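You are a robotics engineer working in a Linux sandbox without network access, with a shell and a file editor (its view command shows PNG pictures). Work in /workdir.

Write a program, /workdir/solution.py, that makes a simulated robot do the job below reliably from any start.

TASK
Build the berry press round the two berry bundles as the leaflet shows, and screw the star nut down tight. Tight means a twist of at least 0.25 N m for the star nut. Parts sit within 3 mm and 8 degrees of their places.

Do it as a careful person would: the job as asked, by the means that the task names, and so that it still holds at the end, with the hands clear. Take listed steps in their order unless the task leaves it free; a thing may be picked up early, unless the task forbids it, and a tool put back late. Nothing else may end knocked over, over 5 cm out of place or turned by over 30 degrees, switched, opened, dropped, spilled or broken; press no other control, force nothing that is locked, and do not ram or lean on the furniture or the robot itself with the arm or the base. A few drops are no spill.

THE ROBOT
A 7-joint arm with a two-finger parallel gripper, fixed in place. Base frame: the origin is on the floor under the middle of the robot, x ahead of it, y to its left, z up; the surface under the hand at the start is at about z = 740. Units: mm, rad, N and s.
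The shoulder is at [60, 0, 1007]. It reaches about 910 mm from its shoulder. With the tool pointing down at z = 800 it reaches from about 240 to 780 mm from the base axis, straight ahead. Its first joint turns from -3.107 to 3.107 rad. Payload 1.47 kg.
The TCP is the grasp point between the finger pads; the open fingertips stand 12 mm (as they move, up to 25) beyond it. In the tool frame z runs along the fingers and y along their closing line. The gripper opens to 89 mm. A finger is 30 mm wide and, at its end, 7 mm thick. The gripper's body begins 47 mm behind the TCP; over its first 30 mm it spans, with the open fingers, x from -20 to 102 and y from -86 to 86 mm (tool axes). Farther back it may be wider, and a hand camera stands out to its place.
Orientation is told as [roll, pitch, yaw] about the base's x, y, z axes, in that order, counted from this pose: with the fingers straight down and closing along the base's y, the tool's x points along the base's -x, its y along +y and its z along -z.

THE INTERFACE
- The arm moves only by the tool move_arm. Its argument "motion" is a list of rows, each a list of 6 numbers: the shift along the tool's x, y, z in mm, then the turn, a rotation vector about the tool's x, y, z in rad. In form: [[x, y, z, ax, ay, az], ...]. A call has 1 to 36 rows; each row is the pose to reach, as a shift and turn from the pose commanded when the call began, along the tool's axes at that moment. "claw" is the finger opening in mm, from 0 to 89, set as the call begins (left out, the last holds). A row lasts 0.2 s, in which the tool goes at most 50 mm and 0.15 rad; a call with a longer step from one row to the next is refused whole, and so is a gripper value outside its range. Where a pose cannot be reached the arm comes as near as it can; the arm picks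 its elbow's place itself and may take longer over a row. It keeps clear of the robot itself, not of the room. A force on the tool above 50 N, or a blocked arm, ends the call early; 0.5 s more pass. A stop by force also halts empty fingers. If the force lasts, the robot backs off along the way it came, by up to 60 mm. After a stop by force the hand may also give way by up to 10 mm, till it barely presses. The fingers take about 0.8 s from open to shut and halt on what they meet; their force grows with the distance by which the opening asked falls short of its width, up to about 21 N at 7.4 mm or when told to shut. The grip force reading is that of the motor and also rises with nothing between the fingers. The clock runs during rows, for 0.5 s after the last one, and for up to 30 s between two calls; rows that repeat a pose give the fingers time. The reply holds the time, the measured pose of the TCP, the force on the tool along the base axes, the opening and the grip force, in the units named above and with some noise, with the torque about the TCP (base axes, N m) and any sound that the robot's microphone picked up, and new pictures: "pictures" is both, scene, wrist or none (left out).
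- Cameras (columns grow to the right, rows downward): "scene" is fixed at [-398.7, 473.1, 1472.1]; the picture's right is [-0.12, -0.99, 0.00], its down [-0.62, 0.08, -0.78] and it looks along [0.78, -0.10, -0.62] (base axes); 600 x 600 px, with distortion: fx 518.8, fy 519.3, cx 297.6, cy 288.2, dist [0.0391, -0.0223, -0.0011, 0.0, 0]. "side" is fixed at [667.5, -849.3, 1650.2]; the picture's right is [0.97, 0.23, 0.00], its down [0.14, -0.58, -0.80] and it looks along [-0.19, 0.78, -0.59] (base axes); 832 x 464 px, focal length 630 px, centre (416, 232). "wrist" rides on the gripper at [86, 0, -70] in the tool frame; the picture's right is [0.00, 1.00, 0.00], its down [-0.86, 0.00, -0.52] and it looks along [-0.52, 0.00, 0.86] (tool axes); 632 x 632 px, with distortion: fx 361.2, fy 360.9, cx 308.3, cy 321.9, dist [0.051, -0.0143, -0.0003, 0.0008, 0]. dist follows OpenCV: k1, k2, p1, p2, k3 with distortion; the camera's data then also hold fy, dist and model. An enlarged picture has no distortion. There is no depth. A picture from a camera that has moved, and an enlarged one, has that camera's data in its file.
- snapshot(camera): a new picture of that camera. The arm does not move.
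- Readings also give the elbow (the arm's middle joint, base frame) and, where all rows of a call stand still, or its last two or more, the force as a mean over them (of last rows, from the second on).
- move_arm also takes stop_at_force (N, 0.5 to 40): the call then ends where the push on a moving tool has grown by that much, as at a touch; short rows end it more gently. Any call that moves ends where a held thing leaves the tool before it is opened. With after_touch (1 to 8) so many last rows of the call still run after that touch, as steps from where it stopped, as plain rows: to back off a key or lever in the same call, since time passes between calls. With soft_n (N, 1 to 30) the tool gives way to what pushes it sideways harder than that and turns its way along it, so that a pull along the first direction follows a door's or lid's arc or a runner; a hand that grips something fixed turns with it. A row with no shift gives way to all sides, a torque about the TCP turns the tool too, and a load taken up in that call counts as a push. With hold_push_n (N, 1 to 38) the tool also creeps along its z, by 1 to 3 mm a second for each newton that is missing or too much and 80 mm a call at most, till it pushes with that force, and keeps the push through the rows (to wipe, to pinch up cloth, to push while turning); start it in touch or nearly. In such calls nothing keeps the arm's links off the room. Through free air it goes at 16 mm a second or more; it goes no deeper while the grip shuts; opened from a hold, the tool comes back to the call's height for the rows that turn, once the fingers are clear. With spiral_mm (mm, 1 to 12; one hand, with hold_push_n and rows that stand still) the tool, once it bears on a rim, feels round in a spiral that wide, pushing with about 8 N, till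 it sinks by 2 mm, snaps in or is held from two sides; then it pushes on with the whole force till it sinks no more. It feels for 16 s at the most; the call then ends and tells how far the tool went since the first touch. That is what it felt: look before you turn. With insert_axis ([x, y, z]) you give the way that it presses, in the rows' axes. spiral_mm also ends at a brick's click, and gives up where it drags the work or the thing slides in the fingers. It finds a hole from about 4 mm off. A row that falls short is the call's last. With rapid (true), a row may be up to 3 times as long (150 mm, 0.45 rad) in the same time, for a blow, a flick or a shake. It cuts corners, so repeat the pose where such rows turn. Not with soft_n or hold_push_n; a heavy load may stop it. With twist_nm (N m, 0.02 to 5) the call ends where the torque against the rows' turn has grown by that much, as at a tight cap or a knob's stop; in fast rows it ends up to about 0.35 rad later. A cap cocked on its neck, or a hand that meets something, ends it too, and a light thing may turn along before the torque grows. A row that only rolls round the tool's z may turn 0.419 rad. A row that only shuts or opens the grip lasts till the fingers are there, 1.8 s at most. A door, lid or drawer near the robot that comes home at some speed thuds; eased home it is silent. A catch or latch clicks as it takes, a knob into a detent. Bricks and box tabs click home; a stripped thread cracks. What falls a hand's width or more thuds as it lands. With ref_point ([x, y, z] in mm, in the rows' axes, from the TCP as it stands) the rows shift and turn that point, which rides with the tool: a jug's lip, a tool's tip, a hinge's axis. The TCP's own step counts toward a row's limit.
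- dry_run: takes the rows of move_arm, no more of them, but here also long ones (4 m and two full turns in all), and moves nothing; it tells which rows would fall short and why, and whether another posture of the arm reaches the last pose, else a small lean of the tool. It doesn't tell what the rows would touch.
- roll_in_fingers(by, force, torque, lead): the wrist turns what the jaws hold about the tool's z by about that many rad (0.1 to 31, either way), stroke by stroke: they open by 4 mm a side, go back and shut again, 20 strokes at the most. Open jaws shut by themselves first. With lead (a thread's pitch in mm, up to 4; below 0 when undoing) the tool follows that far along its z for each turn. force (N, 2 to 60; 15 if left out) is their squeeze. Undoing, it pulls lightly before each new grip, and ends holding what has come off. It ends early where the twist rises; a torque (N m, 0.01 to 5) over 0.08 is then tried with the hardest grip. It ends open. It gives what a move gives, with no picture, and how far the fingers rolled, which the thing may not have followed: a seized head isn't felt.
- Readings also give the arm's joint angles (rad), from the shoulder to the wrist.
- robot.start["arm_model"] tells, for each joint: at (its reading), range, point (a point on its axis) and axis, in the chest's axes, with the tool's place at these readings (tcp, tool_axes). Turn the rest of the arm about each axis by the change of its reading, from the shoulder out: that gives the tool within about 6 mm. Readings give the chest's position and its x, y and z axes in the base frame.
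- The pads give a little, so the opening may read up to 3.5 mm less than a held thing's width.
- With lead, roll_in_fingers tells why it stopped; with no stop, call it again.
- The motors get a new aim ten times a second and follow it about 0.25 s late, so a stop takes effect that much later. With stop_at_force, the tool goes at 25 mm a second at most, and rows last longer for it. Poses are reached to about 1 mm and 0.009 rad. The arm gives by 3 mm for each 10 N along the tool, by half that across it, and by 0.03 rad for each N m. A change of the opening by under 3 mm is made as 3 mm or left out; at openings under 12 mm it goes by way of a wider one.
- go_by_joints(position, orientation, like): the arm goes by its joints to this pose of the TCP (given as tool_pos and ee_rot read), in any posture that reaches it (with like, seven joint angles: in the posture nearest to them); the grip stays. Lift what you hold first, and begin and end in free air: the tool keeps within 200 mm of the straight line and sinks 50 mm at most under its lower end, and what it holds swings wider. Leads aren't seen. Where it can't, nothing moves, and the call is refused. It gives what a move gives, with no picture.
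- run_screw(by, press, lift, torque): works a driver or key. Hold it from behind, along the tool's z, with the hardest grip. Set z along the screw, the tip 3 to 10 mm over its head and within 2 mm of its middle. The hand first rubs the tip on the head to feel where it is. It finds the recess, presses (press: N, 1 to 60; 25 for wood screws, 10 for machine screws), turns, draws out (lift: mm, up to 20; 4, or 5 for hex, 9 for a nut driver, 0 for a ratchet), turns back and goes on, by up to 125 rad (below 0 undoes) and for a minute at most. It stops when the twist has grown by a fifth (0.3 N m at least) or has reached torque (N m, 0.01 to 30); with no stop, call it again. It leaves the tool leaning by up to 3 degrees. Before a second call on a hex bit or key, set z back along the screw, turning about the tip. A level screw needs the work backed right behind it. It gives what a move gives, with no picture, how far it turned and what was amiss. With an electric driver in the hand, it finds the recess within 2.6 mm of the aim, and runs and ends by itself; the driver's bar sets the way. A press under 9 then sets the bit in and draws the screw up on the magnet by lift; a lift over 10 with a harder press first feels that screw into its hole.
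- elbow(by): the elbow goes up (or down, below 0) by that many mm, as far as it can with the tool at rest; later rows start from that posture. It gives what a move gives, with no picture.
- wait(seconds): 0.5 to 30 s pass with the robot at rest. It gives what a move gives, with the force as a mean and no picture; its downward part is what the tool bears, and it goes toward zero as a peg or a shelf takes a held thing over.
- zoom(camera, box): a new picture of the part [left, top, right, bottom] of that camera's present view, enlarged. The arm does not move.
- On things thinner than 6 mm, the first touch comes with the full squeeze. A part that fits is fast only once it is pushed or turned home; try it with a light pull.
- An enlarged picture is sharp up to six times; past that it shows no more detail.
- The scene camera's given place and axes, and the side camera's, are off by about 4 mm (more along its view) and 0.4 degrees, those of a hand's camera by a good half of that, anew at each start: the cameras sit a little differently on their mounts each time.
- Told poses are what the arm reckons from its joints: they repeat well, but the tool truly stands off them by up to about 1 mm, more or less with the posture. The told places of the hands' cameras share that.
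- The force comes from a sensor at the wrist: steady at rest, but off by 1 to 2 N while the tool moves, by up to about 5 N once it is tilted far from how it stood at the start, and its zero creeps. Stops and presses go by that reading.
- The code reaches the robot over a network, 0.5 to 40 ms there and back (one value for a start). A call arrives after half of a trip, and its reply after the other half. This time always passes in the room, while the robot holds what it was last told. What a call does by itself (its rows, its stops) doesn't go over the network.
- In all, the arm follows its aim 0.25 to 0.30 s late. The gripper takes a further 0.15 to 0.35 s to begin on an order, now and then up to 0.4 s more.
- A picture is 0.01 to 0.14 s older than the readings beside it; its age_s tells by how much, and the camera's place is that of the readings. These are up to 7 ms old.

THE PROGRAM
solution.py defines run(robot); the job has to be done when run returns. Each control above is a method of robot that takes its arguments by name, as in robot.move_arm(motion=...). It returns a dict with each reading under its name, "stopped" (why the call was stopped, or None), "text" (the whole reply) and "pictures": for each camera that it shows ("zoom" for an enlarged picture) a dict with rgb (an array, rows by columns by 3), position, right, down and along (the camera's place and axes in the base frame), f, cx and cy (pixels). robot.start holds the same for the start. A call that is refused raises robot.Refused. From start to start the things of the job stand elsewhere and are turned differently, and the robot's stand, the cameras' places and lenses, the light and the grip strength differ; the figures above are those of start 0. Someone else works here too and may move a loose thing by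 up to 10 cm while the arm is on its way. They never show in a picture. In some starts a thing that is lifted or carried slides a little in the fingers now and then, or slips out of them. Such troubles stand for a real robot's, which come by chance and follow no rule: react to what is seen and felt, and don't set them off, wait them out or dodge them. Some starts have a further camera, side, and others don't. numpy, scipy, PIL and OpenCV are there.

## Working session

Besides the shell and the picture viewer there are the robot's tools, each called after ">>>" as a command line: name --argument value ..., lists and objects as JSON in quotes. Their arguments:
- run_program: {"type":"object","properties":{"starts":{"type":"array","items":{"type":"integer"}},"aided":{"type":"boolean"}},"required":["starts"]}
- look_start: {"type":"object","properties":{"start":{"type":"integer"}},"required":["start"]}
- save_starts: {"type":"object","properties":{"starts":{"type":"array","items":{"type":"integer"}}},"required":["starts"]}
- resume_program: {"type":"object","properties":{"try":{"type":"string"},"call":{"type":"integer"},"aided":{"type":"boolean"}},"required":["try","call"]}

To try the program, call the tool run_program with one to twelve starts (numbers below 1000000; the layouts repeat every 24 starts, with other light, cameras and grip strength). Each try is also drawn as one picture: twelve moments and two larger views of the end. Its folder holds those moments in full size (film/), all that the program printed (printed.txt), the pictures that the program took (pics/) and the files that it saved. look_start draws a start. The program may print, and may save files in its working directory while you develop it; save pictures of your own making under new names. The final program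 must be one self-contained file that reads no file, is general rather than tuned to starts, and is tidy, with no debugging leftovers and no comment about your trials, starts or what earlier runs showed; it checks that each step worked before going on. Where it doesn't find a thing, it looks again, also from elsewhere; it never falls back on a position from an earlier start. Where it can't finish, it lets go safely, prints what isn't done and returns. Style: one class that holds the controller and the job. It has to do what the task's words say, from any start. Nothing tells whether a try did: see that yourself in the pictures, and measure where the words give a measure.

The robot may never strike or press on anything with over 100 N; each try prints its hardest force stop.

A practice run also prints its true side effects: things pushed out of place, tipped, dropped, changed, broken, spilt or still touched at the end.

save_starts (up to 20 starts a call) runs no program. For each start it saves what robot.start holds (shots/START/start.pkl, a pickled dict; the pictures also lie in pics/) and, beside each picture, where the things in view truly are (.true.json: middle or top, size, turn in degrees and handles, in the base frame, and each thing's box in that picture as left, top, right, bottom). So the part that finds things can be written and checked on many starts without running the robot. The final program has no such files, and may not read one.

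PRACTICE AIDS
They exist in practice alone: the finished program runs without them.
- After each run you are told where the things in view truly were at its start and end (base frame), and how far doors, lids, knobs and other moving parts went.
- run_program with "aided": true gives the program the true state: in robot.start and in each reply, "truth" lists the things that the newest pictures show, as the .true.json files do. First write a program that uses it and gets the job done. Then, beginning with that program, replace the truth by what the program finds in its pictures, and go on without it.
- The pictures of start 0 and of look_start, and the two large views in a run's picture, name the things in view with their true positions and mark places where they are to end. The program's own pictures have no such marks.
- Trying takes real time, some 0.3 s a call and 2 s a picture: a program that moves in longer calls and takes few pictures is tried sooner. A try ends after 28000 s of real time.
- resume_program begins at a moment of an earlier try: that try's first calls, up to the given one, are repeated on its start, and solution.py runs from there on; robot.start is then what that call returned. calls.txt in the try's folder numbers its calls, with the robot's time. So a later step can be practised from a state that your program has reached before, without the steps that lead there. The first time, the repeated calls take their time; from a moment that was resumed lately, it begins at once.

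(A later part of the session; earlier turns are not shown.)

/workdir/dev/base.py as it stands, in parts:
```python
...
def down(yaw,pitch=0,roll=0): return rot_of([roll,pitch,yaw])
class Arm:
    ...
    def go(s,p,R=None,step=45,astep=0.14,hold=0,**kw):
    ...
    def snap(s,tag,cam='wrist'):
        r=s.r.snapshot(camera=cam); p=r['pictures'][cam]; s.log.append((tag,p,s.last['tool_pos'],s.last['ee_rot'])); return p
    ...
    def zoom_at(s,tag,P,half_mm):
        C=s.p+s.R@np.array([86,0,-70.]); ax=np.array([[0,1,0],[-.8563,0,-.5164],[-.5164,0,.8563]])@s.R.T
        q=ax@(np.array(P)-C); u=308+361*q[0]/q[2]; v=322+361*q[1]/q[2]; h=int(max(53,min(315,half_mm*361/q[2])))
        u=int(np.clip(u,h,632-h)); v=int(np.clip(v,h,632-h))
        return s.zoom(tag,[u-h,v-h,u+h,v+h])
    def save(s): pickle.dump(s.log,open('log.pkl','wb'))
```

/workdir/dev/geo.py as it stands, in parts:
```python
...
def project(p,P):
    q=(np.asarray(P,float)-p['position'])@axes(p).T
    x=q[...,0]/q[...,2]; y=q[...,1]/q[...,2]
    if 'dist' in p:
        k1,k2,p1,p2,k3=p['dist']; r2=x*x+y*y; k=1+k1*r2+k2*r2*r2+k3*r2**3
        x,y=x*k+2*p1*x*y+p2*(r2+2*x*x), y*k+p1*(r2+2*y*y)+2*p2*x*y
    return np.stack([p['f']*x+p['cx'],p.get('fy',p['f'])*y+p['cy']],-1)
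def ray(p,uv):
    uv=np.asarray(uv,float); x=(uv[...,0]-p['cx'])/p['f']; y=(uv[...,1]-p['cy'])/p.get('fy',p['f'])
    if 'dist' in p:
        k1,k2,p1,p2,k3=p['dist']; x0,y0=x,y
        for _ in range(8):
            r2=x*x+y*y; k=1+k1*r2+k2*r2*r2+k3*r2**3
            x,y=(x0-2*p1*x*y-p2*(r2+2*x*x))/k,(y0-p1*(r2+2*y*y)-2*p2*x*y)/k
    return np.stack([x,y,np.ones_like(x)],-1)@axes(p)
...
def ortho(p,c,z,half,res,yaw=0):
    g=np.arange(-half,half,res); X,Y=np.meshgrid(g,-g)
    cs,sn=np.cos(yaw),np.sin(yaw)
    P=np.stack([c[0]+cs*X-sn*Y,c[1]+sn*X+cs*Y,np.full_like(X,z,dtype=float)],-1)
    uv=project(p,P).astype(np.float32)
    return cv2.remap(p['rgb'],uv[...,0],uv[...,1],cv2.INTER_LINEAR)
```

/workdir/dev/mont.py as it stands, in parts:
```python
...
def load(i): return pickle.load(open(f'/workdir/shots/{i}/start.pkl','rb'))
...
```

```bash
cd /workdir; cat > dev/e1.py <<'E'
def run(robot):
    a=Arm(robot)
    def view(tag,P,yaw,back,h,half,full=False):
        P=np.array(P,float); y=np.radians(yaw); f=np.array([np.cos(y),np.sin(y),0])
        C=P-f*back; C[2]=h
        a.go(C+86*f-[0,0,70],down(y),hold=1)
        print(tag,yaw,np.round(np.array(a.last['tool_pos'])-a.p,1),a.last['ee_rot'],a.last['joint angles'])
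        if full: a.snap(tag+'_full')
        a.zoom_at(tag,P,half)
    B=[436,376,775]
    for yaw in (0,-90,-180,-270):
        view('base',B,yaw,30,1050,110,True)
        view('baseo',[436,376,810],yaw,200,1000,110)
    a.go([436,376,1050],down(-2.3))
    for tag,P,half,yaws in (('nut',[505,73,750],35,(-140,-50)),('plate',[710,-74,760],60,(-50,-140)),('top',[734,162,750],95,(-140,-50,0)),('stave',[548,129,810],70,(-49,-139)),('block',[372,250,755],50,(-125,-35)),('black',[412,558,747],95,(-41,-131)),('bundle',[95,619,780],55,(-177,-87,3))):
        for yaw in yaws:
            view(tag,P,yaw,0,1020,half)
            view(tag+'o',P,yaw,190,980,half)
    a.save()
E
cat dev/base.py dev/e1.py > solution.py
```

```text
(no output)
```

>>> run_program --starts '[0]' --aided true

```text
start 0: the program ran to its end; ended at 102 s after 85 calls; force stops 0; side effects: none; picture: runs/006_start0/film.png
truly, at the start (base frame, mm): berry bundle middle [391.0, 761.0, 776.0], turned 166.0 degrees; berry bundle middle [95.0, 619.0, 776.0], turned -177.0 degrees; oak stave middle [129.0, 537.0, 798.0], turned -61.0 degrees; oak stave middle [151.0, 499.0, 798.0], turned -61.0 degrees; oak stave middle [172.0, 460.0, 798.0], turned -61.0 degrees; oak stave middle [193.0, 421.0, 798.0], turned -61.0 degrees; oak stave middle [214.0, 383.0, 798.0], turned -61.0 degrees; oak stave middle [491.0, 196.0, 798.0], turned -49.0 degrees; oak stave middle [519.0, 162.0, 798.0], turned -49.0 degrees; oak stave middle [548.0, 129.0, 798.0], turned -49.0 degrees; oak stave middle [577.0, 96.0, 798.0], turned -49.0 degrees; oak stave middle [606.0, 63.0, 798.0], turned -49.0 degrees; black hoop middle [412.0, 558.0, 747.0], turned -41.0 degrees; rimmed top hoop middle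 [734.0, 162.0, 748.0], turned 175.0 degrees; pressing plate middle [710.0, -74.0, 760.0], turned 98.0 degrees; pressing block middle [372.0, 250.0, 751.0], turned 55.0 degrees
truly, at the end (base frame, mm): berry bundle middle [391.0, 761.0, 776.0], turned 166.0 degrees; berry bundle middle [95.0, 619.0, 776.0], turned -177.0 degrees; oak stave middle [129.0, 537.0, 798.0], turned -61.0 degrees; oak stave middle [151.0, 499.0, 798.0], turned -61.0 degrees; oak stave middle [172.0, 460.0, 798.0], turned -61.0 degrees; oak stave middle [193.0, 421.0, 798.0], turned -61.0 degrees; oak stave middle [214.0, 383.0, 798.0], turned -61.0 degrees; oak stave middle [491.0, 196.0, 798.0], turned -49.0 degrees; oak stave middle [519.0, 162.0, 798.0], turned -49.0 degrees; oak stave middle [548.0, 129.0, 798.0], turned -49.0 degrees; oak stave middle [577.0, 96.0, 798.0], turned -49.0 degrees; oak stave middle [606.0, 63.0, 798.0], turned -49.0 degrees; black hoop middle [412.0, 558.0, 747.0], turned -41.0 degrees; rimmed top hoop middle [734.0, 162.0, 748.0], turned 175.0 degrees; pressing plate middle [710.0, -74.0, 760.0], turned 98.0 degrees; pressing block middle [372.0, 250.0, 751.0], turned 55.0 degrees
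0, 0.0, -2.445] [2.56, -0.808, -1.943, 1.435, -0.75, 1.403, -0.066]
topo -140 [-86.1 -36.2  15.6] [-0.002, 0.004, -2.443] [3.06, -1.288, -1.602, 0.651, -1.37, 1.773, -0.112]
top -50 [-85.8 -36.9  15.3] [0.005, 0.002, -0.874] [2.602, -1.239, -1.461, 1.061, -1.325, 1.819, -1.695]
topo -50 [-85.2 -37.5  14.8] [0.005, 0.001, -0.876] [2.524, -1.302, -1.382, 1.635, -1.286, 1.728, -1.199]
top 0 [-85.6 -37.   15.3] [0.002, -0.005, 0.0] [2.986, -1.246, -1.529, 0.602, -1.415, 1.854, -2.665]
topo 0 [-85.5 -37.1  14.4] [0.002, -0.007, -0.002] [2.241, -1.374, -1.281, 1.892, -1.29, 1.772, -2.091]
stave -49 [-85.8 -36.7  13.6] [0.005, -0.002, -0.855] [1.951, -1.311, -1.185, 1.981, -1.171, 1.799, -1.398]
staveo -49 [-85.3 -36.6  14. ] [0.005, -0.004, -0.855] [2.073, -1.292, -1.166, 2.34, -1.094, 1.649, -0.937]
stave -139 [-86.2 -37.   13.7] [0.004, 0.006, -2.428] [1.539, -1.169, -1.014, 2.395, -0.902, 1.611, 0.209]
staveo -139 [-85.6 -36.4  14.6] [0.005, 0.004, -2.428] [2.253, -0.979, -1.508, 1.894, -0.995, 1.442, 0.272]
block -125 [-85.5 -37.4  12.7] [0.005, 0.007, -2.183] [1.705, -1.281, -0.695, 2.702, -0.67, 1.621, 0.471]
blocko -125 [-84.8 -36.6  14.2] [0.002, 0.002, -2.184] [2.314, -0.747, -1.306, 2.262, -0.77, 1.234, 0.45]
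block -35 [-85.5 -36.6  14.2] [0.007, -0.002, -0.609] [2.021, -1.288, -1.011, 2.379, -0.97, 1.717, -1.145]
blocko -35 [-85.6 -36.4  13.7] [0.005, -0.002, -0.611] [2.335, -1.101, -1.009, 2.576, -0.871, 1.442, -0.67]
black -41 [-85.3 -36.8  14.5] [0.005, 0.002, -0.714] [1.553, 0.433, -0.742, 1.602, 0.307, 1.222, -1.677]
blacko -41 [-85.9 -36.7  13.9] [0.005, -0.002, -0.714] [1.735, 0.634, -0.656, 1.414, 0.391, 1.222, -1.388]
black -131 [-85.5 -37.3  13.3] [0.004, 0.002, -2.287] [2.222, 0.26, -1.175, 1.913, 0.26, 1.138, 0.094]
blacko -131 [-85.8 -35.9  14.5] [0.004, 0.002, -2.285] [1.377, 0.998, -0.763, 0.82, 0.618, 1.494, -0.012]
bundle -177 [-86.  -36.9  13.3] [-0.005, 0.002, -3.086] [2.032, 0.436, -0.29, 1.492, 0.126, 1.225, 1.67]
bundleo -177 [-84.9 -36.9  14.1] [-0.002, 0.002, -3.087] [1.744, 0.456, -0.326, 1.583, 0.157, 1.126, 1.326]
bundle -87 [-85.4 -37.4  13.1] [0.003, 0.004, -1.515] [1.765, 0.094, -0.103, 1.941, 0.009, 1.103, 0.031]
bundleo -87 [-84.9 -36.6  14. ] [0.003, 0.005, -1.517] [1.702, 0.892, -0.106, 0.845, 0.08, 1.403, -0.003]
bundle 3 [-85.6 -36.7  13.8] [0.005, -0.002, 0.051] [1.415, 0.403, 0.119, 1.524, -0.051, 1.213, -1.649]
bundleo 3 [-85.4 -36.6  13.5] [0.002, -0.004, 0.054] [1.679, 0.471, 0.194, 1.546, -0.099, 1.133, -1.3]
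```

```bash
cd /workdir; cat runs/006_start0/printed.txt | cut -c1-200; cat > dev/showlog.py <<'E'
import sys,pickle,cv2,numpy as np
L=pickle.load(open(sys.argv[1],'rb')); idx=eval(sys.argv[2]); cols=int(sys.argv[3]); size=int(sys.argv[4]) if len(sys.argv)>4 else 632
ims=[]
for i in idx:
    im=L[i][1]['rgb'][:,:,::-1].copy(); im=cv2.resize(im,(size,size),interpolation=cv2.INTER_AREA)
    cv2.putText(im,f'{i} {L[i][0]}',(4,18),0,0.6,(0,255,255),2); ims.append(im)
while len(ims)%cols: ims.append(np.zeros((size,size,3),np.uint8))
cv2.imwrite('/workdir/dev/t.png',np.vstack([np.hstack(ims[k:k+cols]) for k in range(0,len(ims),cols)]))
print(len(L))
E
python3 dev/showlog.py runs/006_start0/log.pkl "[1,2,4,5,7,8]" 3
```

```text
base 0 [0.7 0.2 0. ] [-0.002, -0.002, 0.002] [1.487, 0.543, -1.014, 1.539, 0.468, 1.323, -2.721]
baseo 0 [-0.6  0.6 -0.1] [0.0, 0.0, 0.0] [2.178, 0.01, -1.216, 2.149, 0.012, 0.99, -2.187]
base -90 [0.5 0.  0.4] [0.0, 0.004, -1.573] [1.963, 0.288, -1.379, 1.911, 0.309, 1.189, -1.094]
baseo -90 [ 0.6  0.6 -0.1] [0.002, 0.004, -1.571] [1.559, 0.75, -0.96, 1.388, 0.618, 1.314, -0.995]
base -180 [0.  0.  0.3] [0.002, 0.002, -3.14] [2.169, 0.654, -1.614, 1.876, 0.67, 1.356, 0.377]
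baseo -180 [0.2 0.  0. ] [0.0, -0.002, -3.138] [1.384, 0.874, -1.169, 1.365, 0.798, 1.408, 0.229]
base -270 [0.4 0.  0.4] [-0.002, 0.0, 1.571] [1.798, 0.922, -1.51, 1.497, 0.92, 1.564, 1.892]
baseo -270 [-0.1 -0.1  0.6] [-0.002, -0.002, 1.573] [2.018, 0.876, -1.726, 2.08, 0.89, 1.36, 1.524]
nut -140 [-0.2 -0.2  0.5] [0.0, 0.002, -2.447] [2.347, 0.403, -2.374, 2.374, 0.314, 1.086, -0.911]
nuto -140 [ 0.6  0.1 -0.6] [0.0, 0.0, -2.447] [2.594, -0.461, -2.204, 1.815, -0.419, 1.079, -0.15]
nut -50 [ 0.1 -0.5 -0.2] [0.0, 0.0, -0.871] [1.929, -0.463, -1.742, 1.929, -0.496, 1.175, -1.897]
nuto -50 [-0.6  0.2  0.1] [0.0, -0.002, -0.871] [1.634, -0.375, -1.185, 2.344, -0.421, 0.986, -1.555]
plate -50 [-19.7  16.8  -2.6] [-0.002, -0.002, -0.871] [2.812, -1.164, -2.279, 0.387, -0.784, 1.71, -2.306]
plateo -50 [-20.   17.1  -2.8] [-0.002, 0.002, -0.874] [2.208, -0.859, -1.803, 1.681, -0.862, 1.325, -1.698]
plate -140 [-20.   17.3  -2.8] [0.0, 0.0, -2.445] [2.108, -0.644, -2.026, 1.587, -0.595, 1.29, -0.524]
plateo -140 [-21.1  18.   -1.8] [0.005, 0.006, -2.445] [3.016, -1.227, -2.313, 0.379, -0.773, 1.642, -0.546]
top -140 [-20.3  17.7  -2.4] [0.0, 0.0, -2.445] [2.56, -0.808, -1.943, 1.435, -0.75, 1.403, -0.066]
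topo -140 [-86.1 -36.2  15.6] [-0.002, 0.004, -2.443] [3.06, -1.288, -1.602, 0.651, -1.37, 1.773, -0.112]
top -50 [-85.8 -36.9  15.3] [0.005, 0.002, -0.874] [2.602, -1.239, -1.461, 1.061, -1.325, 1.819, -1.695]
topo -50 [-85.2 -37.5  14.8] [0.005, 0.001, -0.876] [2.524, -1.302, -1.382, 1.635, -1.286, 1.728, -1.199]
top 0 [-85.6 -37.   15.3] [0.002, -0.005, 0.0] [2.986, -1.246, -1.529, 0.602, -1.415, 1.854, -2.665]
topo 0 [-85.5 -37.1  14.4] [0.002, -0.007, -0.002] [2.241, -1.374, -1.281, 1.892, -1.29, 1.772, -2.091]
stave -49 [-85.8 -36.7  13.6] [0.005, -0.002, -0.855] [1.951, -1.311, -1.185, 1.981, -1.171, 1.799, -1.398]
staveo -49 [-85.3 -36.6  14. ] [0.005, -0.004, -0.855] [2.073, -1.292, -1.166, 2.34, -1.094, 1.649, -0.937]
stave -139 [-86.2 -37.   13.7] [0.004, 0.006, -2.428] [1.539, -1.169, -1.014, 2.395, -0.902, 1.611, 0.209]
staveo -139 [-85.6 -36.4  14.6] [0.005, 0.004, -2.428] [2.253, -0.979, -1.508, 1.894, -0.995, 1.442, 0.272]
block -125 [-85.5 -37.4  12.7] [0.005, 0.007, -2.183] [1.705, -1.281, -0.695, 2.702, -0.67, 1.621, 0.471]
blocko -125 [-84.8 -36.6  14.2] [0.002, 0.002, -2.184] [2.314, -0.747, -1.306, 2.262, -0.77, 1.234, 0.45]
block -35 [-85.5 -36.6  14.2] [0.007, -0.002, -0.609] [2.021, -1.288, -1.011, 2.379, -0.97, 1.717, -1.145]
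blocko -35 [-85.6 -36.4  13.7] [0.005, -0.002, -0.611] [2.335, -1.101, -1.009, 2.576, -0.871, 1.442, -0.67]
black -41 [-85.3 -36.8  14.5] [0.005, 0.002, -0.714] [1.553, 0.433, -0.742, 1.602, 0.307, 1.222, -1.677]
blacko -41 [-85.9 -36.7  13.9] [0.005, -0.002, -0.714] [1.735, 0.634, -0.656, 1.414, 0.391, 1.222, -1.388]
black -131 [-85.5 -37.3  13.3] [0.004, 0.002, -2.287] [2.222, 0.26, -1.175, 1.913, 0.26, 1.138, 0.094]
blacko -131 [-85.8 -35.9  14.5] [0.004, 0.002, -2.285] [1.377, 0.998, -0.763, 0.82, 0.618, 1.494, -0.012]
bundle -177 [-86.  -36.9  13.3] [-0.005, 0.002, -3.086] [2.032, 0.436, -0.29, 1.492, 0.126, 1.225, 1.67]
bundleo -177 [-84.9 -36.9  14.1] [-0.002, 0.002, -3.087] [1.744, 0.456, -0.326, 1.583, 0.157, 1.126, 1.326]
bundle -87 [-85.4 -37.4  13.1] [0.003, 0.004, -1.515] [1.765, 0.094, -0.103, 1.941, 0.009, 1.103, 0.031]
bundleo -87 [-84.9 -36.6  14. ] [0.003, 0.005, -1.517] [1.702, 0.892, -0.106, 0.845, 0.08, 1.403, -0.003]
bundle 3 [-85.6 -36.7  13.8] [0.005, -0.002, 0.051] [1.415, 0.403, 0.119, 1.524, -0.051, 1.213, -1.649]
bundleo 3 [-85.4 -36.6  13.5] [0.002, -0.004, 0.054] [1.679, 0.471, 0.194, 1.546, -0.099, 1.133, -1.3]
44
```

View /workdir/dev/t.png

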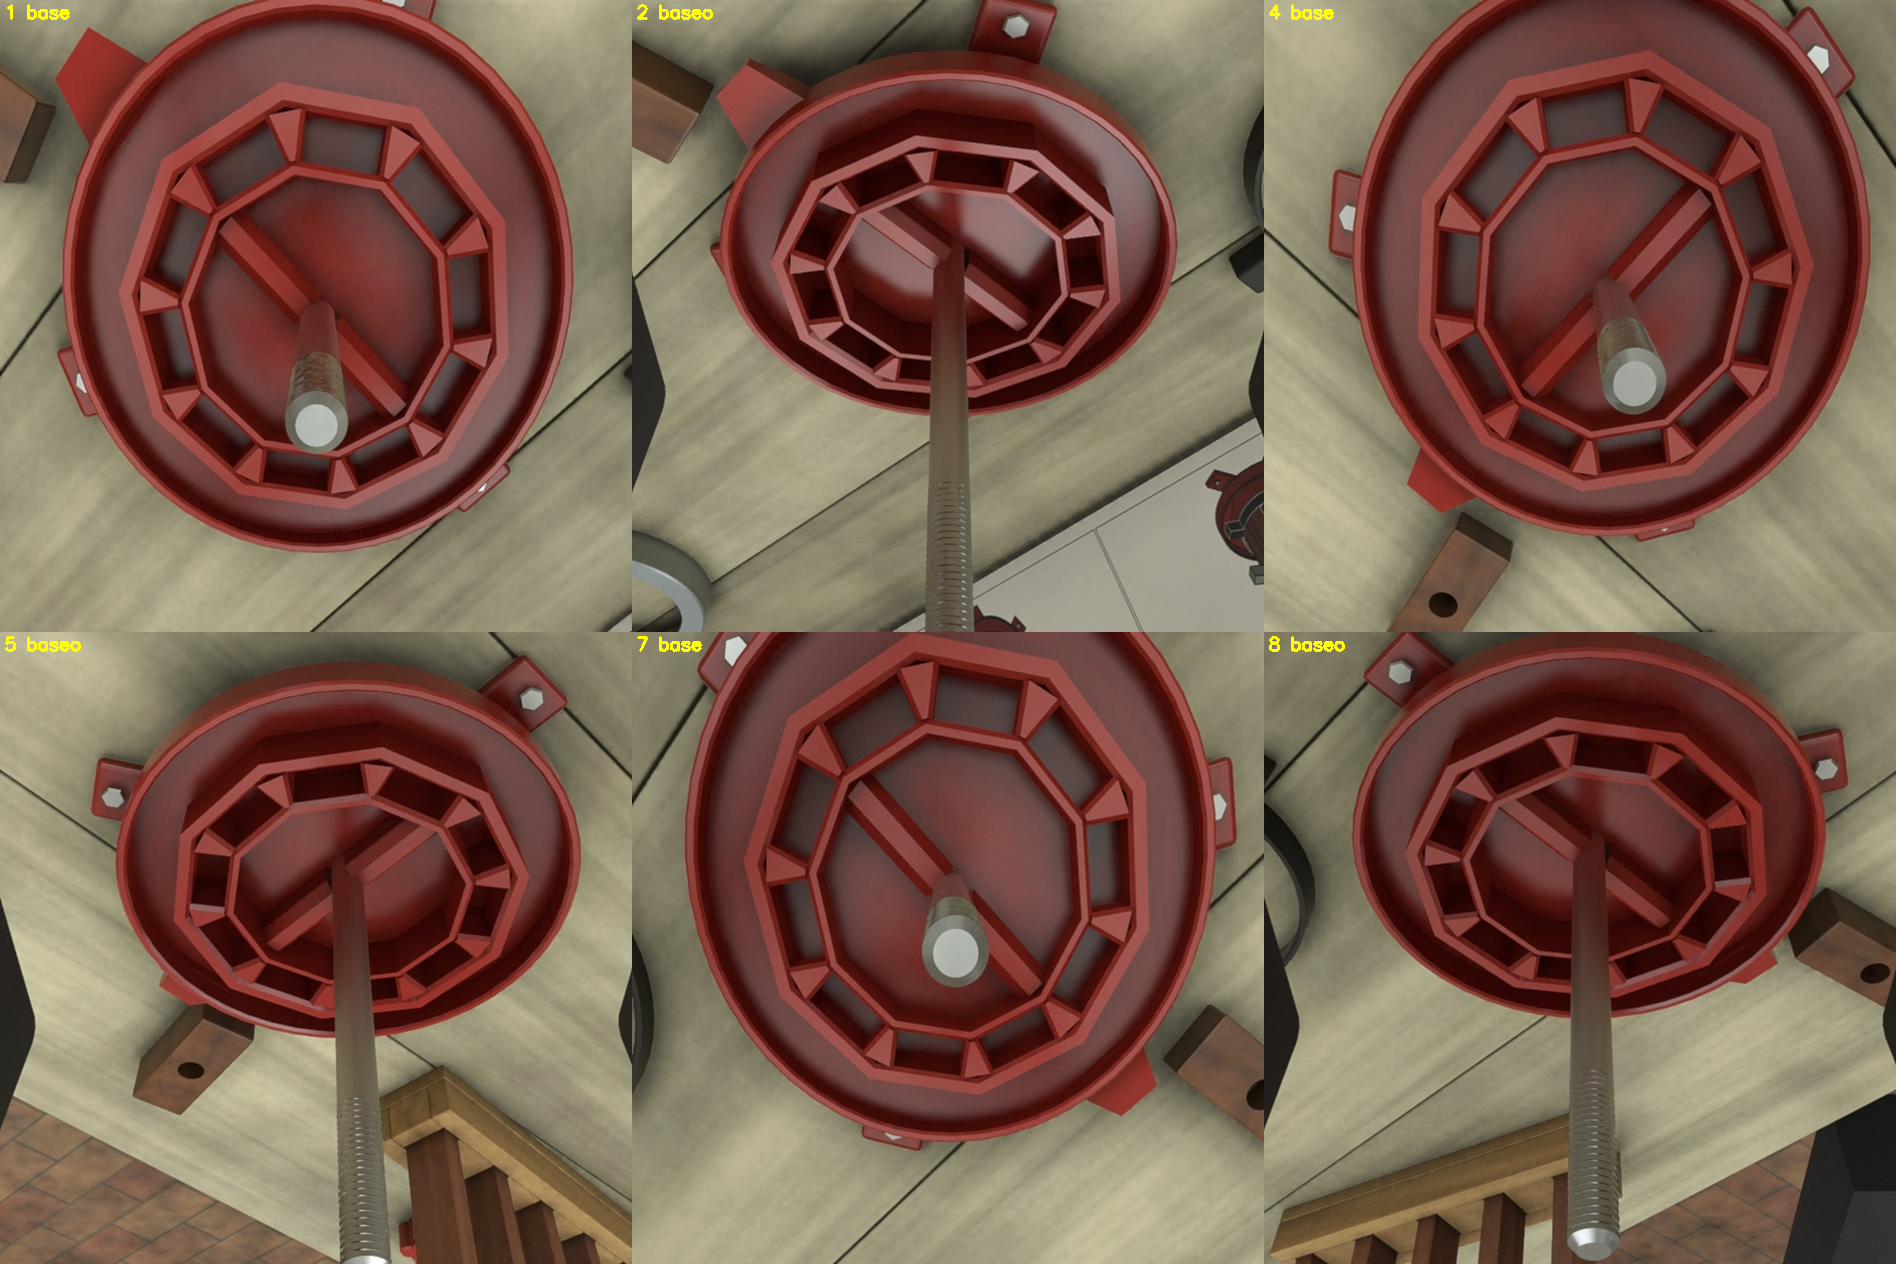

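```bash
cd /workdir; python3 dev/showlog.py runs/006_start0/log.pkl "[12,13,15,16,17,19,20,23,25,26,27,29]" 4 480; cp dev/t.png dev/t2.png; python3 dev/showlog.py runs/006_start0/log.pkl "[30,31,33,34,35,37,38,39,40,41,42,43]" 4 480
```

```text
44
44
```

View /workdir/dev/t2.png

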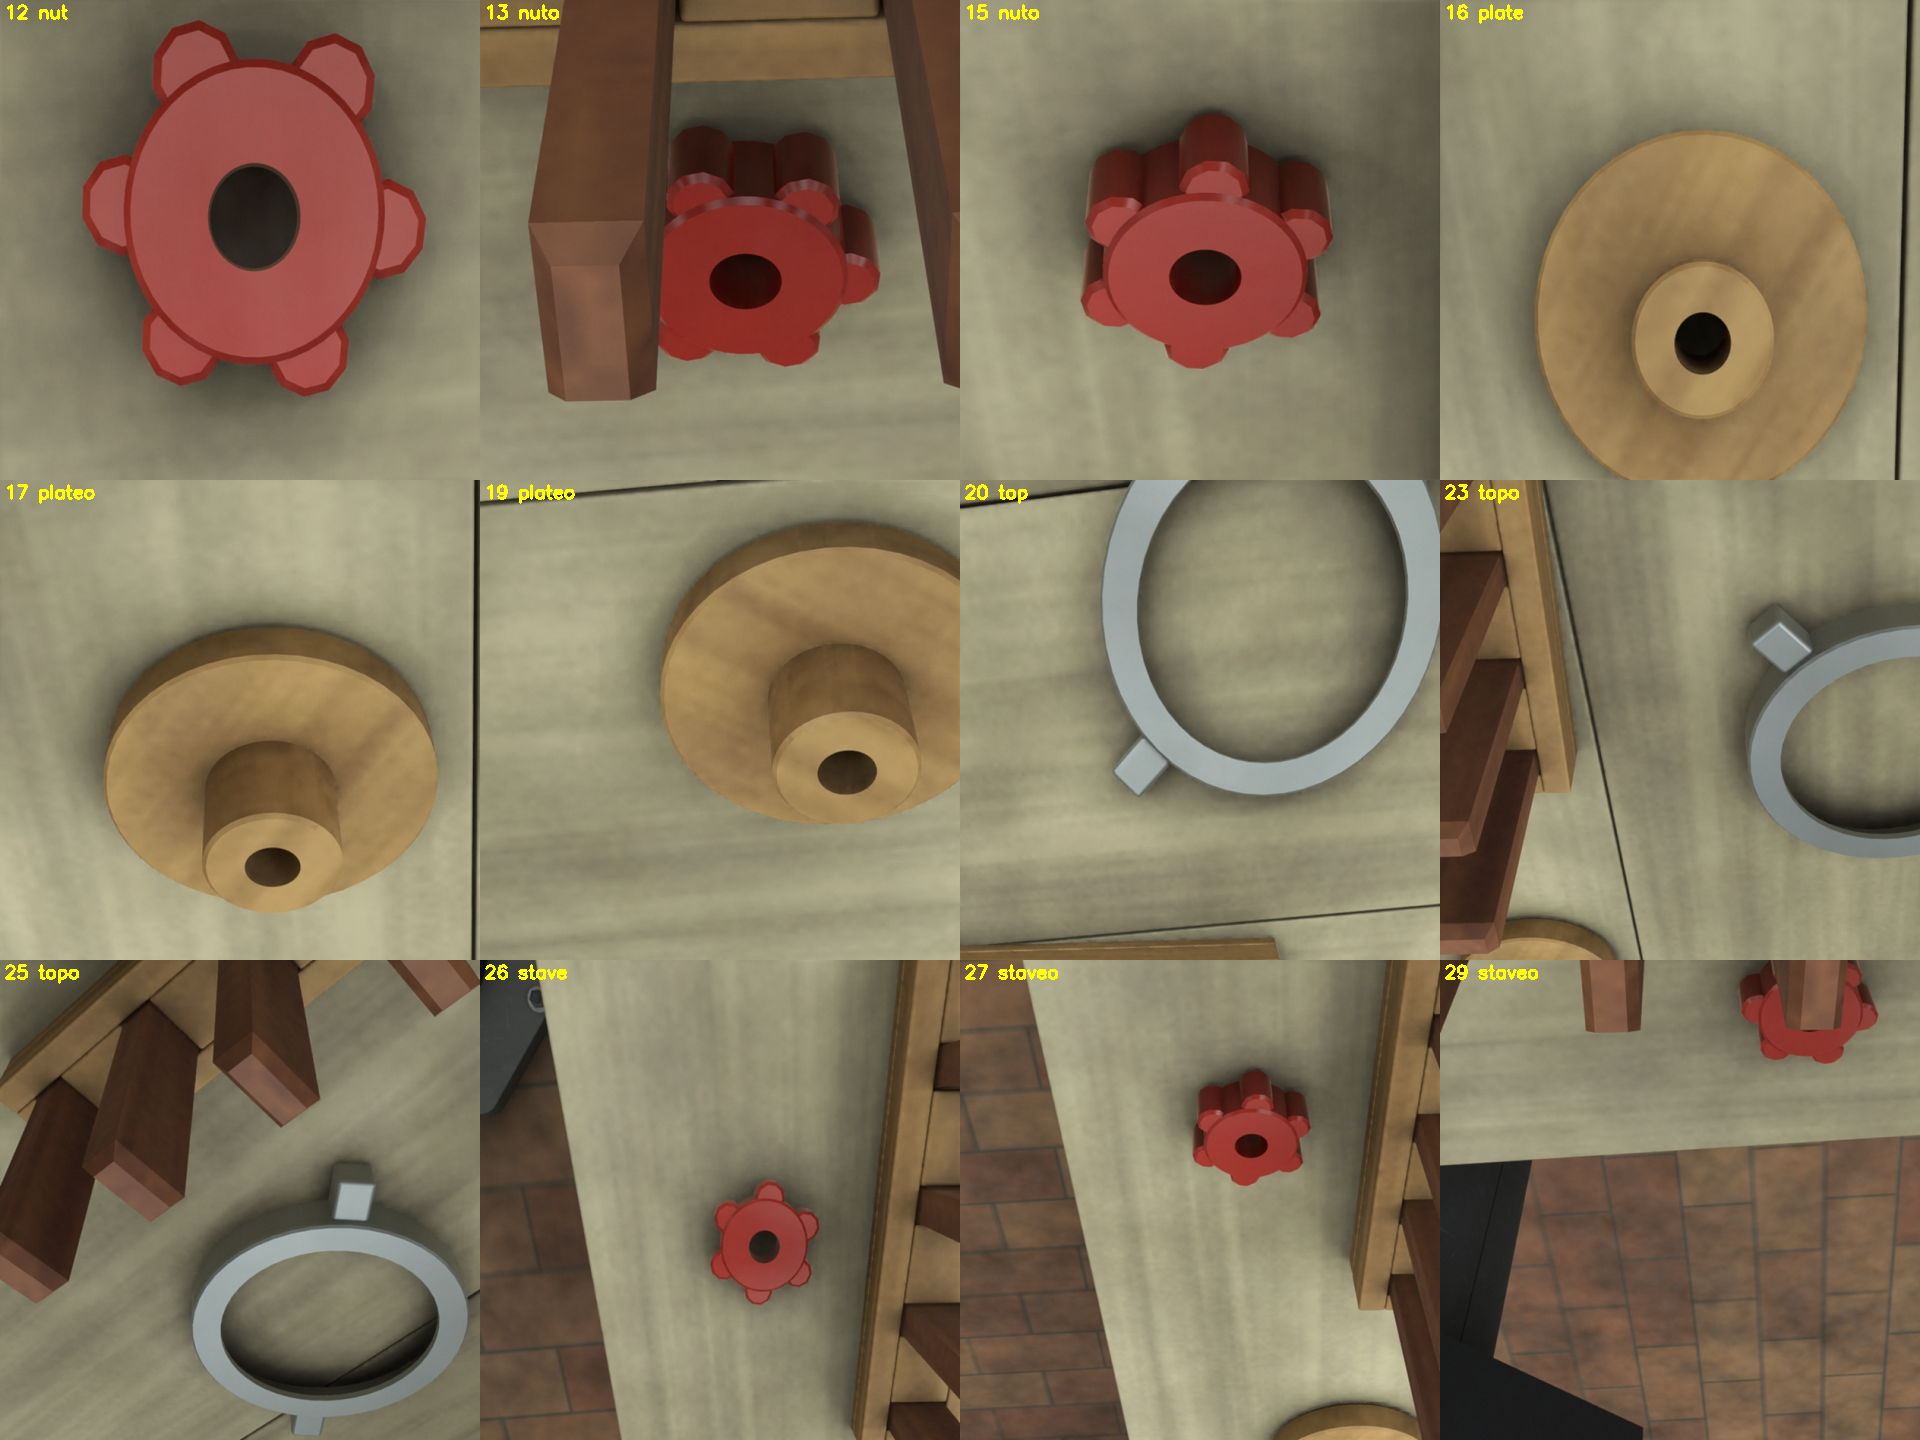

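```bash
cd /workdir; python3 - <<'E'
import json,numpy as np,pickle
import collections
allr=collections.defaultdict(list)
for i in range(40):
    T=json.load(open(f'shots/{i}/pics/000_scene.true.json'))['things']
    s=''
    for t in T:
        c=np.array(t['centre']); r=np.hypot(c[0]-60,c[1]); a=np.degrees(np.arctan2(c[1],c[0]-60))
        allr[t['name']].append((r,a,t['yaw'],t['foot_top_z'][0],*t['size']))
        if t['name']!='oak stave': s+=f" {t['name'].split()[-1][:4]}({r:.0f},{a:.0f},{t['yaw']:.0f})"
    st=[t for t in T if t['name']=='oak stave']
    print(i,len(T),s,[(round(np.hypot(t['centre'][0]-60,t['centre'][1])),round(t['yaw'])) for t in (st[0],st[4],st[5],st[-1])])
for k,v in allr.items(): v=np.array(v); print(k,len(v),v.min(0).round(),v.max(0).round())
E
```

```text
0 16  bund(830,66,166) bund(620,87,-177) hoop(660,58,-41) hoop(693,14,175) plat(654,-6,98) bloc(400,39,55) [(541, -61), (413, -61), (473, -49), (550, -49)]
1 16  bund(485,53,-70) bund(674,84,-39) hoop(763,68,-63) hoop(698,23,103) plat(783,8,-65) bloc(418,39,-131) [(555, -30), (524, -30), (517, -52), (613, -52)]
2 16  bund(445,39,-170) bund(461,53,57) hoop(604,52,35) hoop(709,18,43) plat(818,9,79) bloc(438,23,95) [(548, -54), (443, -54), (517, -71), (562, -71)]
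3 16  bund(592,78,-123) bund(626,42,62) hoop(585,59,-25) hoop(677,17,-118) plat(799,9,50) bloc(496,78,-150) [(403, -43), (387, -43), (528, -45), (641, -45)]
4 16  bund(734,85,65) bund(451,86,-148) hoop(653,70,72) hoop(621,22,62) plat(719,6,167) bloc(363,70,-169) [(493, -37), (450, -37), (433, -40), (548, -40)]
5 16  bund(659,39,115) bund(525,74,178) hoop(702,62,-129) hoop(831,7,54) plat(676,13,138) bloc(594,37,136) [(482, -39), (490, -39), (683, -65), (767, -65)]
6 16  bund(779,56,-18) bund(641,72,-73) hoop(616,48,-55) hoop(657,17,-138) plat(704,4,-73) bloc(405,35,-172) [(541, -63), (430, -63), (550, -50), (676, -50)]
7 16  bund(378,71,-4) bund(688,44,67) hoop(672,57,143) hoop(631,23,-7) plat(655,1,-107) bloc(444,83,-67) [(541, -36), (484, -36), (397, -27), (533, -27)]
8 16  bund(361,72,59) bund(600,85,-39) hoop(563,49,-167) hoop(698,16,45) plat(810,8,-68) bloc(396,44,-178) [(476, -48), (403, -48), (469, -45), (594, -45)]
9 16  bund(328,47,-113) bund(460,81,-77) hoop(631,47,38) hoop(693,9,36) plat(777,-3,-79) bloc(432,20,-11) [(462, -51), (407, -51), (548, -43), (679, -43)]
10 16  bund(361,61,-25) bund(658,72,-160) hoop(655,56,-68) hoop(701,9,-92) plat(836,-9,-173) bloc(401,44,-101) [(515, -49), (439, -49), (541, -45), (668, -45)]
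11 16  bund(394,61,-143) bund(521,71,-120) hoop(691,52,53) hoop(678,8,136) plat(810,-1,160) bloc(468,0,-52) [(455, -47), (450, -47), (602, -45), (737, -45)]
12 16  bund(756,63,-57) bund(559,76,-139) hoop(684,47,59) hoop(788,11,-121) plat(836,-3,52) bloc(540,3,139) [(504, -30), (522, -30), (542, -38), (664, -38)]
13 16  bund(505,82,164) bund(797,61,48) hoop(703,76,-79) hoop(685,22,101) plat(700,2,-102) bloc(688,57,-177) [(480, -37), (465, -37), (484, -40), (590, -40)]
14 16  bund(610,76,127) bund(544,87,-171) hoop(553,58,36) hoop(620,17,28) plat(795,-3,-153) bloc(442,11,-106) [(377, -27), (374, -27), (505, -42), (641, -42)]
15 16  bund(653,2,59) bund(720,31,1) hoop(617,14,-176) hoop(646,-18,-151) plat(729,-38,-165) bloc(424,9,119) [(544, -105), (416, -105), (519, -91), (619, -91)]
16 16  bund(710,76,3) bund(739,62,-33) hoop(548,54,-131) hoop(676,10,-80) plat(723,-7,-68) bloc(368,24,65) [(392, -25), (403, -25), (448, -40), (575, -40)]
17 16  bund(742,45,91) bund(744,64,-39) hoop(675,54,50) hoop(711,20,139) plat(542,21,-179) bloc(496,33,-103) [(603, -52), (519, -52), (627, -73), (664, -73)]
18 16  bund(516,83,-69) bund(850,76,-151) hoop(585,63,53) hoop(615,26,34) plat(690,-2,-113) bloc(738,75,-145) [(465, -51), (380, -51), (485, -52), (561, -52)]
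19 16  bund(796,60,63) bund(657,66,106) hoop(606,55,43) hoop(697,17,153) plat(714,-4,123) bloc(660,42,-10) [(441, -26), (445, -26), (438, -41), (564, -41)]
20 16  bund(485,86,-82) bund(748,70,-26) hoop(597,60,156) hoop(837,21,-24) plat(595,1,-85) bloc(651,77,-113) [(569, -46), (477, -46), (606, -50), (673, -50)]
21 16  bund(564,54,8) bund(619,45,-135) hoop(551,67,41) hoop(559,29,-143) plat(738,17,143) bloc(392,60,161) [(451, -22), (402, -22), (331, -36), (455, -36)]
22 16  bund(471,88,-71) bund(667,67,-125) hoop(498,58,138) hoop(610,20,63) plat(674,-1,115) bloc(370,32,69) [(438, -42), (378, -42), (388, -47), (496, -47)]
23 16  bund(463,73,-114) bund(673,67,158) hoop(649,50,132) hoop(690,19,117) plat(830,4,21) bloc(501,-1,-56) [(541, -46), (518, -46), (518, -49), (626, -49)]
24 16  bund(830,66,166) bund(620,87,-177) hoop(660,58,-41) hoop(693,14,175) plat(654,-6,98) bloc(400,39,55) [(541, -61), (413, -61), (473, -49), (550, -49)]
25 16  bund(485,53,-70) bund(674,84,-39) hoop(763,68,-63) hoop(698,23,103) plat(783,8,-65) bloc(418,39,-131) [(555, -30), (524, -30), (517, -52), (613, -52)]
26 16  bund(445,39,-170) bund(461,53,57) hoop(604,52,35) hoop(709,18,43) plat(818,9,79) bloc(438,23,95) [(548, -54), (443, -54), (517, -71), (562, -71)]
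27 16  bund(593,78,-123) bund(626,42,62) hoop(585,59,-25) hoop(677,17,-118) plat(799,9,50) bloc(496,78,-150) [(403, -43), (387, -43), (528, -45), (641, -45)]
28 16  bund(734,85,65) bund(451,86,-148) hoop(653,70,72) hoop(621,22,62) plat(719,6,167) bloc(363,70,-169) [(493, -37), (450, -37), (433, -40), (548, -40)]
29 16  bund(659,39,115) bund(525,74,178) hoop(702,62,-129) hoop(831,7,54) plat(676,13,138) bloc(594,37,136) [(482, -39), (490, -39), (683, -65), (767, -65)]
30 16  bund(779,56,-18) bund(641,72,-73) hoop(616,48,-55) hoop(657,17,-138) plat(704,4,-73) bloc(405,35,-172) [(541, -63), (430, -63), (550, -50), (676, -50)]
31 16  bund(378,71,-4) bund(688,44,67) hoop(672,57,143) hoop(631,23,-7) plat(655,1,-107) bloc(444,83,-67) [(541, -36), (484, -36), (398, -27), (533, -27)]
32 16  bund(361,72,59) bund(600,85,-39) hoop(563,49,-167) hoop(698,16,45) plat(810,8,-68) bloc(396,44,-178) [(476, -48), (403, -48), (469, -45), (594, -45)]
33 16  bund(328,47,-113) bund(460,81,-77) hoop(631,47,38) hoop(693,9,36) plat(777,-3,-79) bloc(432,20,-11) [(462, -51), (407, -51), (548, -43), (679, -43)]
34 16  bund(361,61,-25) bund(658,72,-160) hoop(655,56,-68) hoop(701,9,-92) plat(836,-9,-173) bloc(401,44,-101) [(515, -49), (439, -49), (541, -45), (668, -45)]
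35 16  bund(394,61,-143) bund(521,71,-120) hoop(691,52,53) hoop(678,8,136) plat(810,-1,160) bloc(468,0,-52) [(455, -47), (450, -47), (602, -45), (737, -45)]
36 16  bund(756,63,-57) bund(559,76,-139) hoop(684,47,59) hoop(788,11,-121) plat(836,-3,52) bloc(540,3,139) [(504, -30), (522, -30), (542, -38), (664, -38)]
37 16  bund(505,82,164) bund(797,61,48) hoop(703,76,-79) hoop(685,22,101) plat(700,2,-102) bloc(688,57,-177) [(480, -37), (465, -37), (484, -40), (590, -40)]
38 16  bund(610,76,127) bund(544,87,-171) hoop(553,58,36) hoop(620,17,28) plat(795,-3,-153) bloc(442,11,-106) [(377, -27), (374, -27), (505, -42), (641, -42)]
39 16  bund(653,2,59) bund(720,31,1) hoop(617,14,-176) hoop(646,-18,-151) plat(729,-38,-165) bloc(424,9,119) [(544, -105), (416, -105), (519, -91), (619, -91)]
berry bundle 80 [ 328.    2. -177.  740.   30.   56.   72.] [850.  88. 178. 740.  30.  56.  72.]
oak stave 400 [ 331.  -43. -105.  748.   12.   24.  100.] [767.  95. -22. 748.  12.  24. 100.]
black hoop 40 [ 498.   14. -176.  740.  168.  127.   14.] [763.  76. 156. 740. 168. 127.  14.]
rimmed top hoop 40 [ 559.  -18. -151.  740.  168.  127.   17.] [837.  29. 175. 740. 168. 127.  17.]
pressing plate 40 [ 542.  -38. -179.  740.   87.   87.   40.] [836.  21. 167. 740.  87.  87.  40.]
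pressing block 40 [ 363.   -1. -178.  740.   70.   28.   22.] [738.  83. 161. 740.  70.  28.  22.]
```

```bash
cd /workdir; cat > dev/m1.py <<'E'
import sys; sys.path.insert(0,'dev')
from geo import *
L=pickle.load(open('runs/006_start0/log.pkl','rb'))
def tri(obs):
    A=np.zeros((3,3)); b=np.zeros(3)
    for i,u,v in obs:
        p=L[i][1]; d=ray(p,[u%632,v%632]); d/=np.linalg.norm(d); M=np.eye(3)-np.outer(d,d); A+=M; b+=M@p['position']
    P=np.linalg.solve(A,b)
    print(P.round(1),[np.round(project(L[i][1],P)-[u%632,v%632],1).tolist() for i,u,v in obs]); return P
tri([(1,316,425),(4,1635,384),(7,954,952),(8,1594,1250)])
tri([(2,1015,26),(4,1819,59),(5,531,699),(7,1219,806),(8,1826,769)])
tri([(1,280,82),(2,913,135),(4,1768,128),(5,488,777),(7,1150,941),(8,1769,915)])
E
python3 dev/m1.py
```

```text
[445.9 374.8 909.1] [[-4.3, 5.5], [-1.9, 6.3], [-0.3, 5.6], [-8.2, -3.4]]
[471.4 373.1 756.6] [[-75.7, 259.8], [-141.5, 243.7], [-127.1, 161.1], [-263.3, 3.9], [-236.6, 10.3]]
[440.2 365.5 785.5] [[7.0, 229.7], [4.8, 144.5], [-174.0, 209.4], [-160.4, 148.1], [-171.1, -21.2], [-159.1, -21.6]]
```

```bash
cd /workdir; cat > dev/m2.py <<'E'
import sys; sys.path.insert(0,'dev')
from geo import *
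L=pickle.load(open('runs/006_start0/log.pkl','rb'))
ims=[]
for i in (1,4,7,10,2,5):
    im=ortho(L[i][1],[446,375],778,100,0.32)[:,:,::-1].copy()
    for k in range(-100,101,20):
        q=int((k+100)/0.32); cv2.line(im,(q,0),(q,8),(255,255,0),1); cv2.line(im,(0,q),(8,q),(255,255,0),1)
    cv2.drawMarker(im,(312,312),(0,255,0)); ims.append(im)
cv2.imwrite('dev/t.png',np.vstack([np.hstack(ims[:3]),np.hstack(ims[3:])]))
E
python3 dev/m2.py
```

```text
(no output)
```

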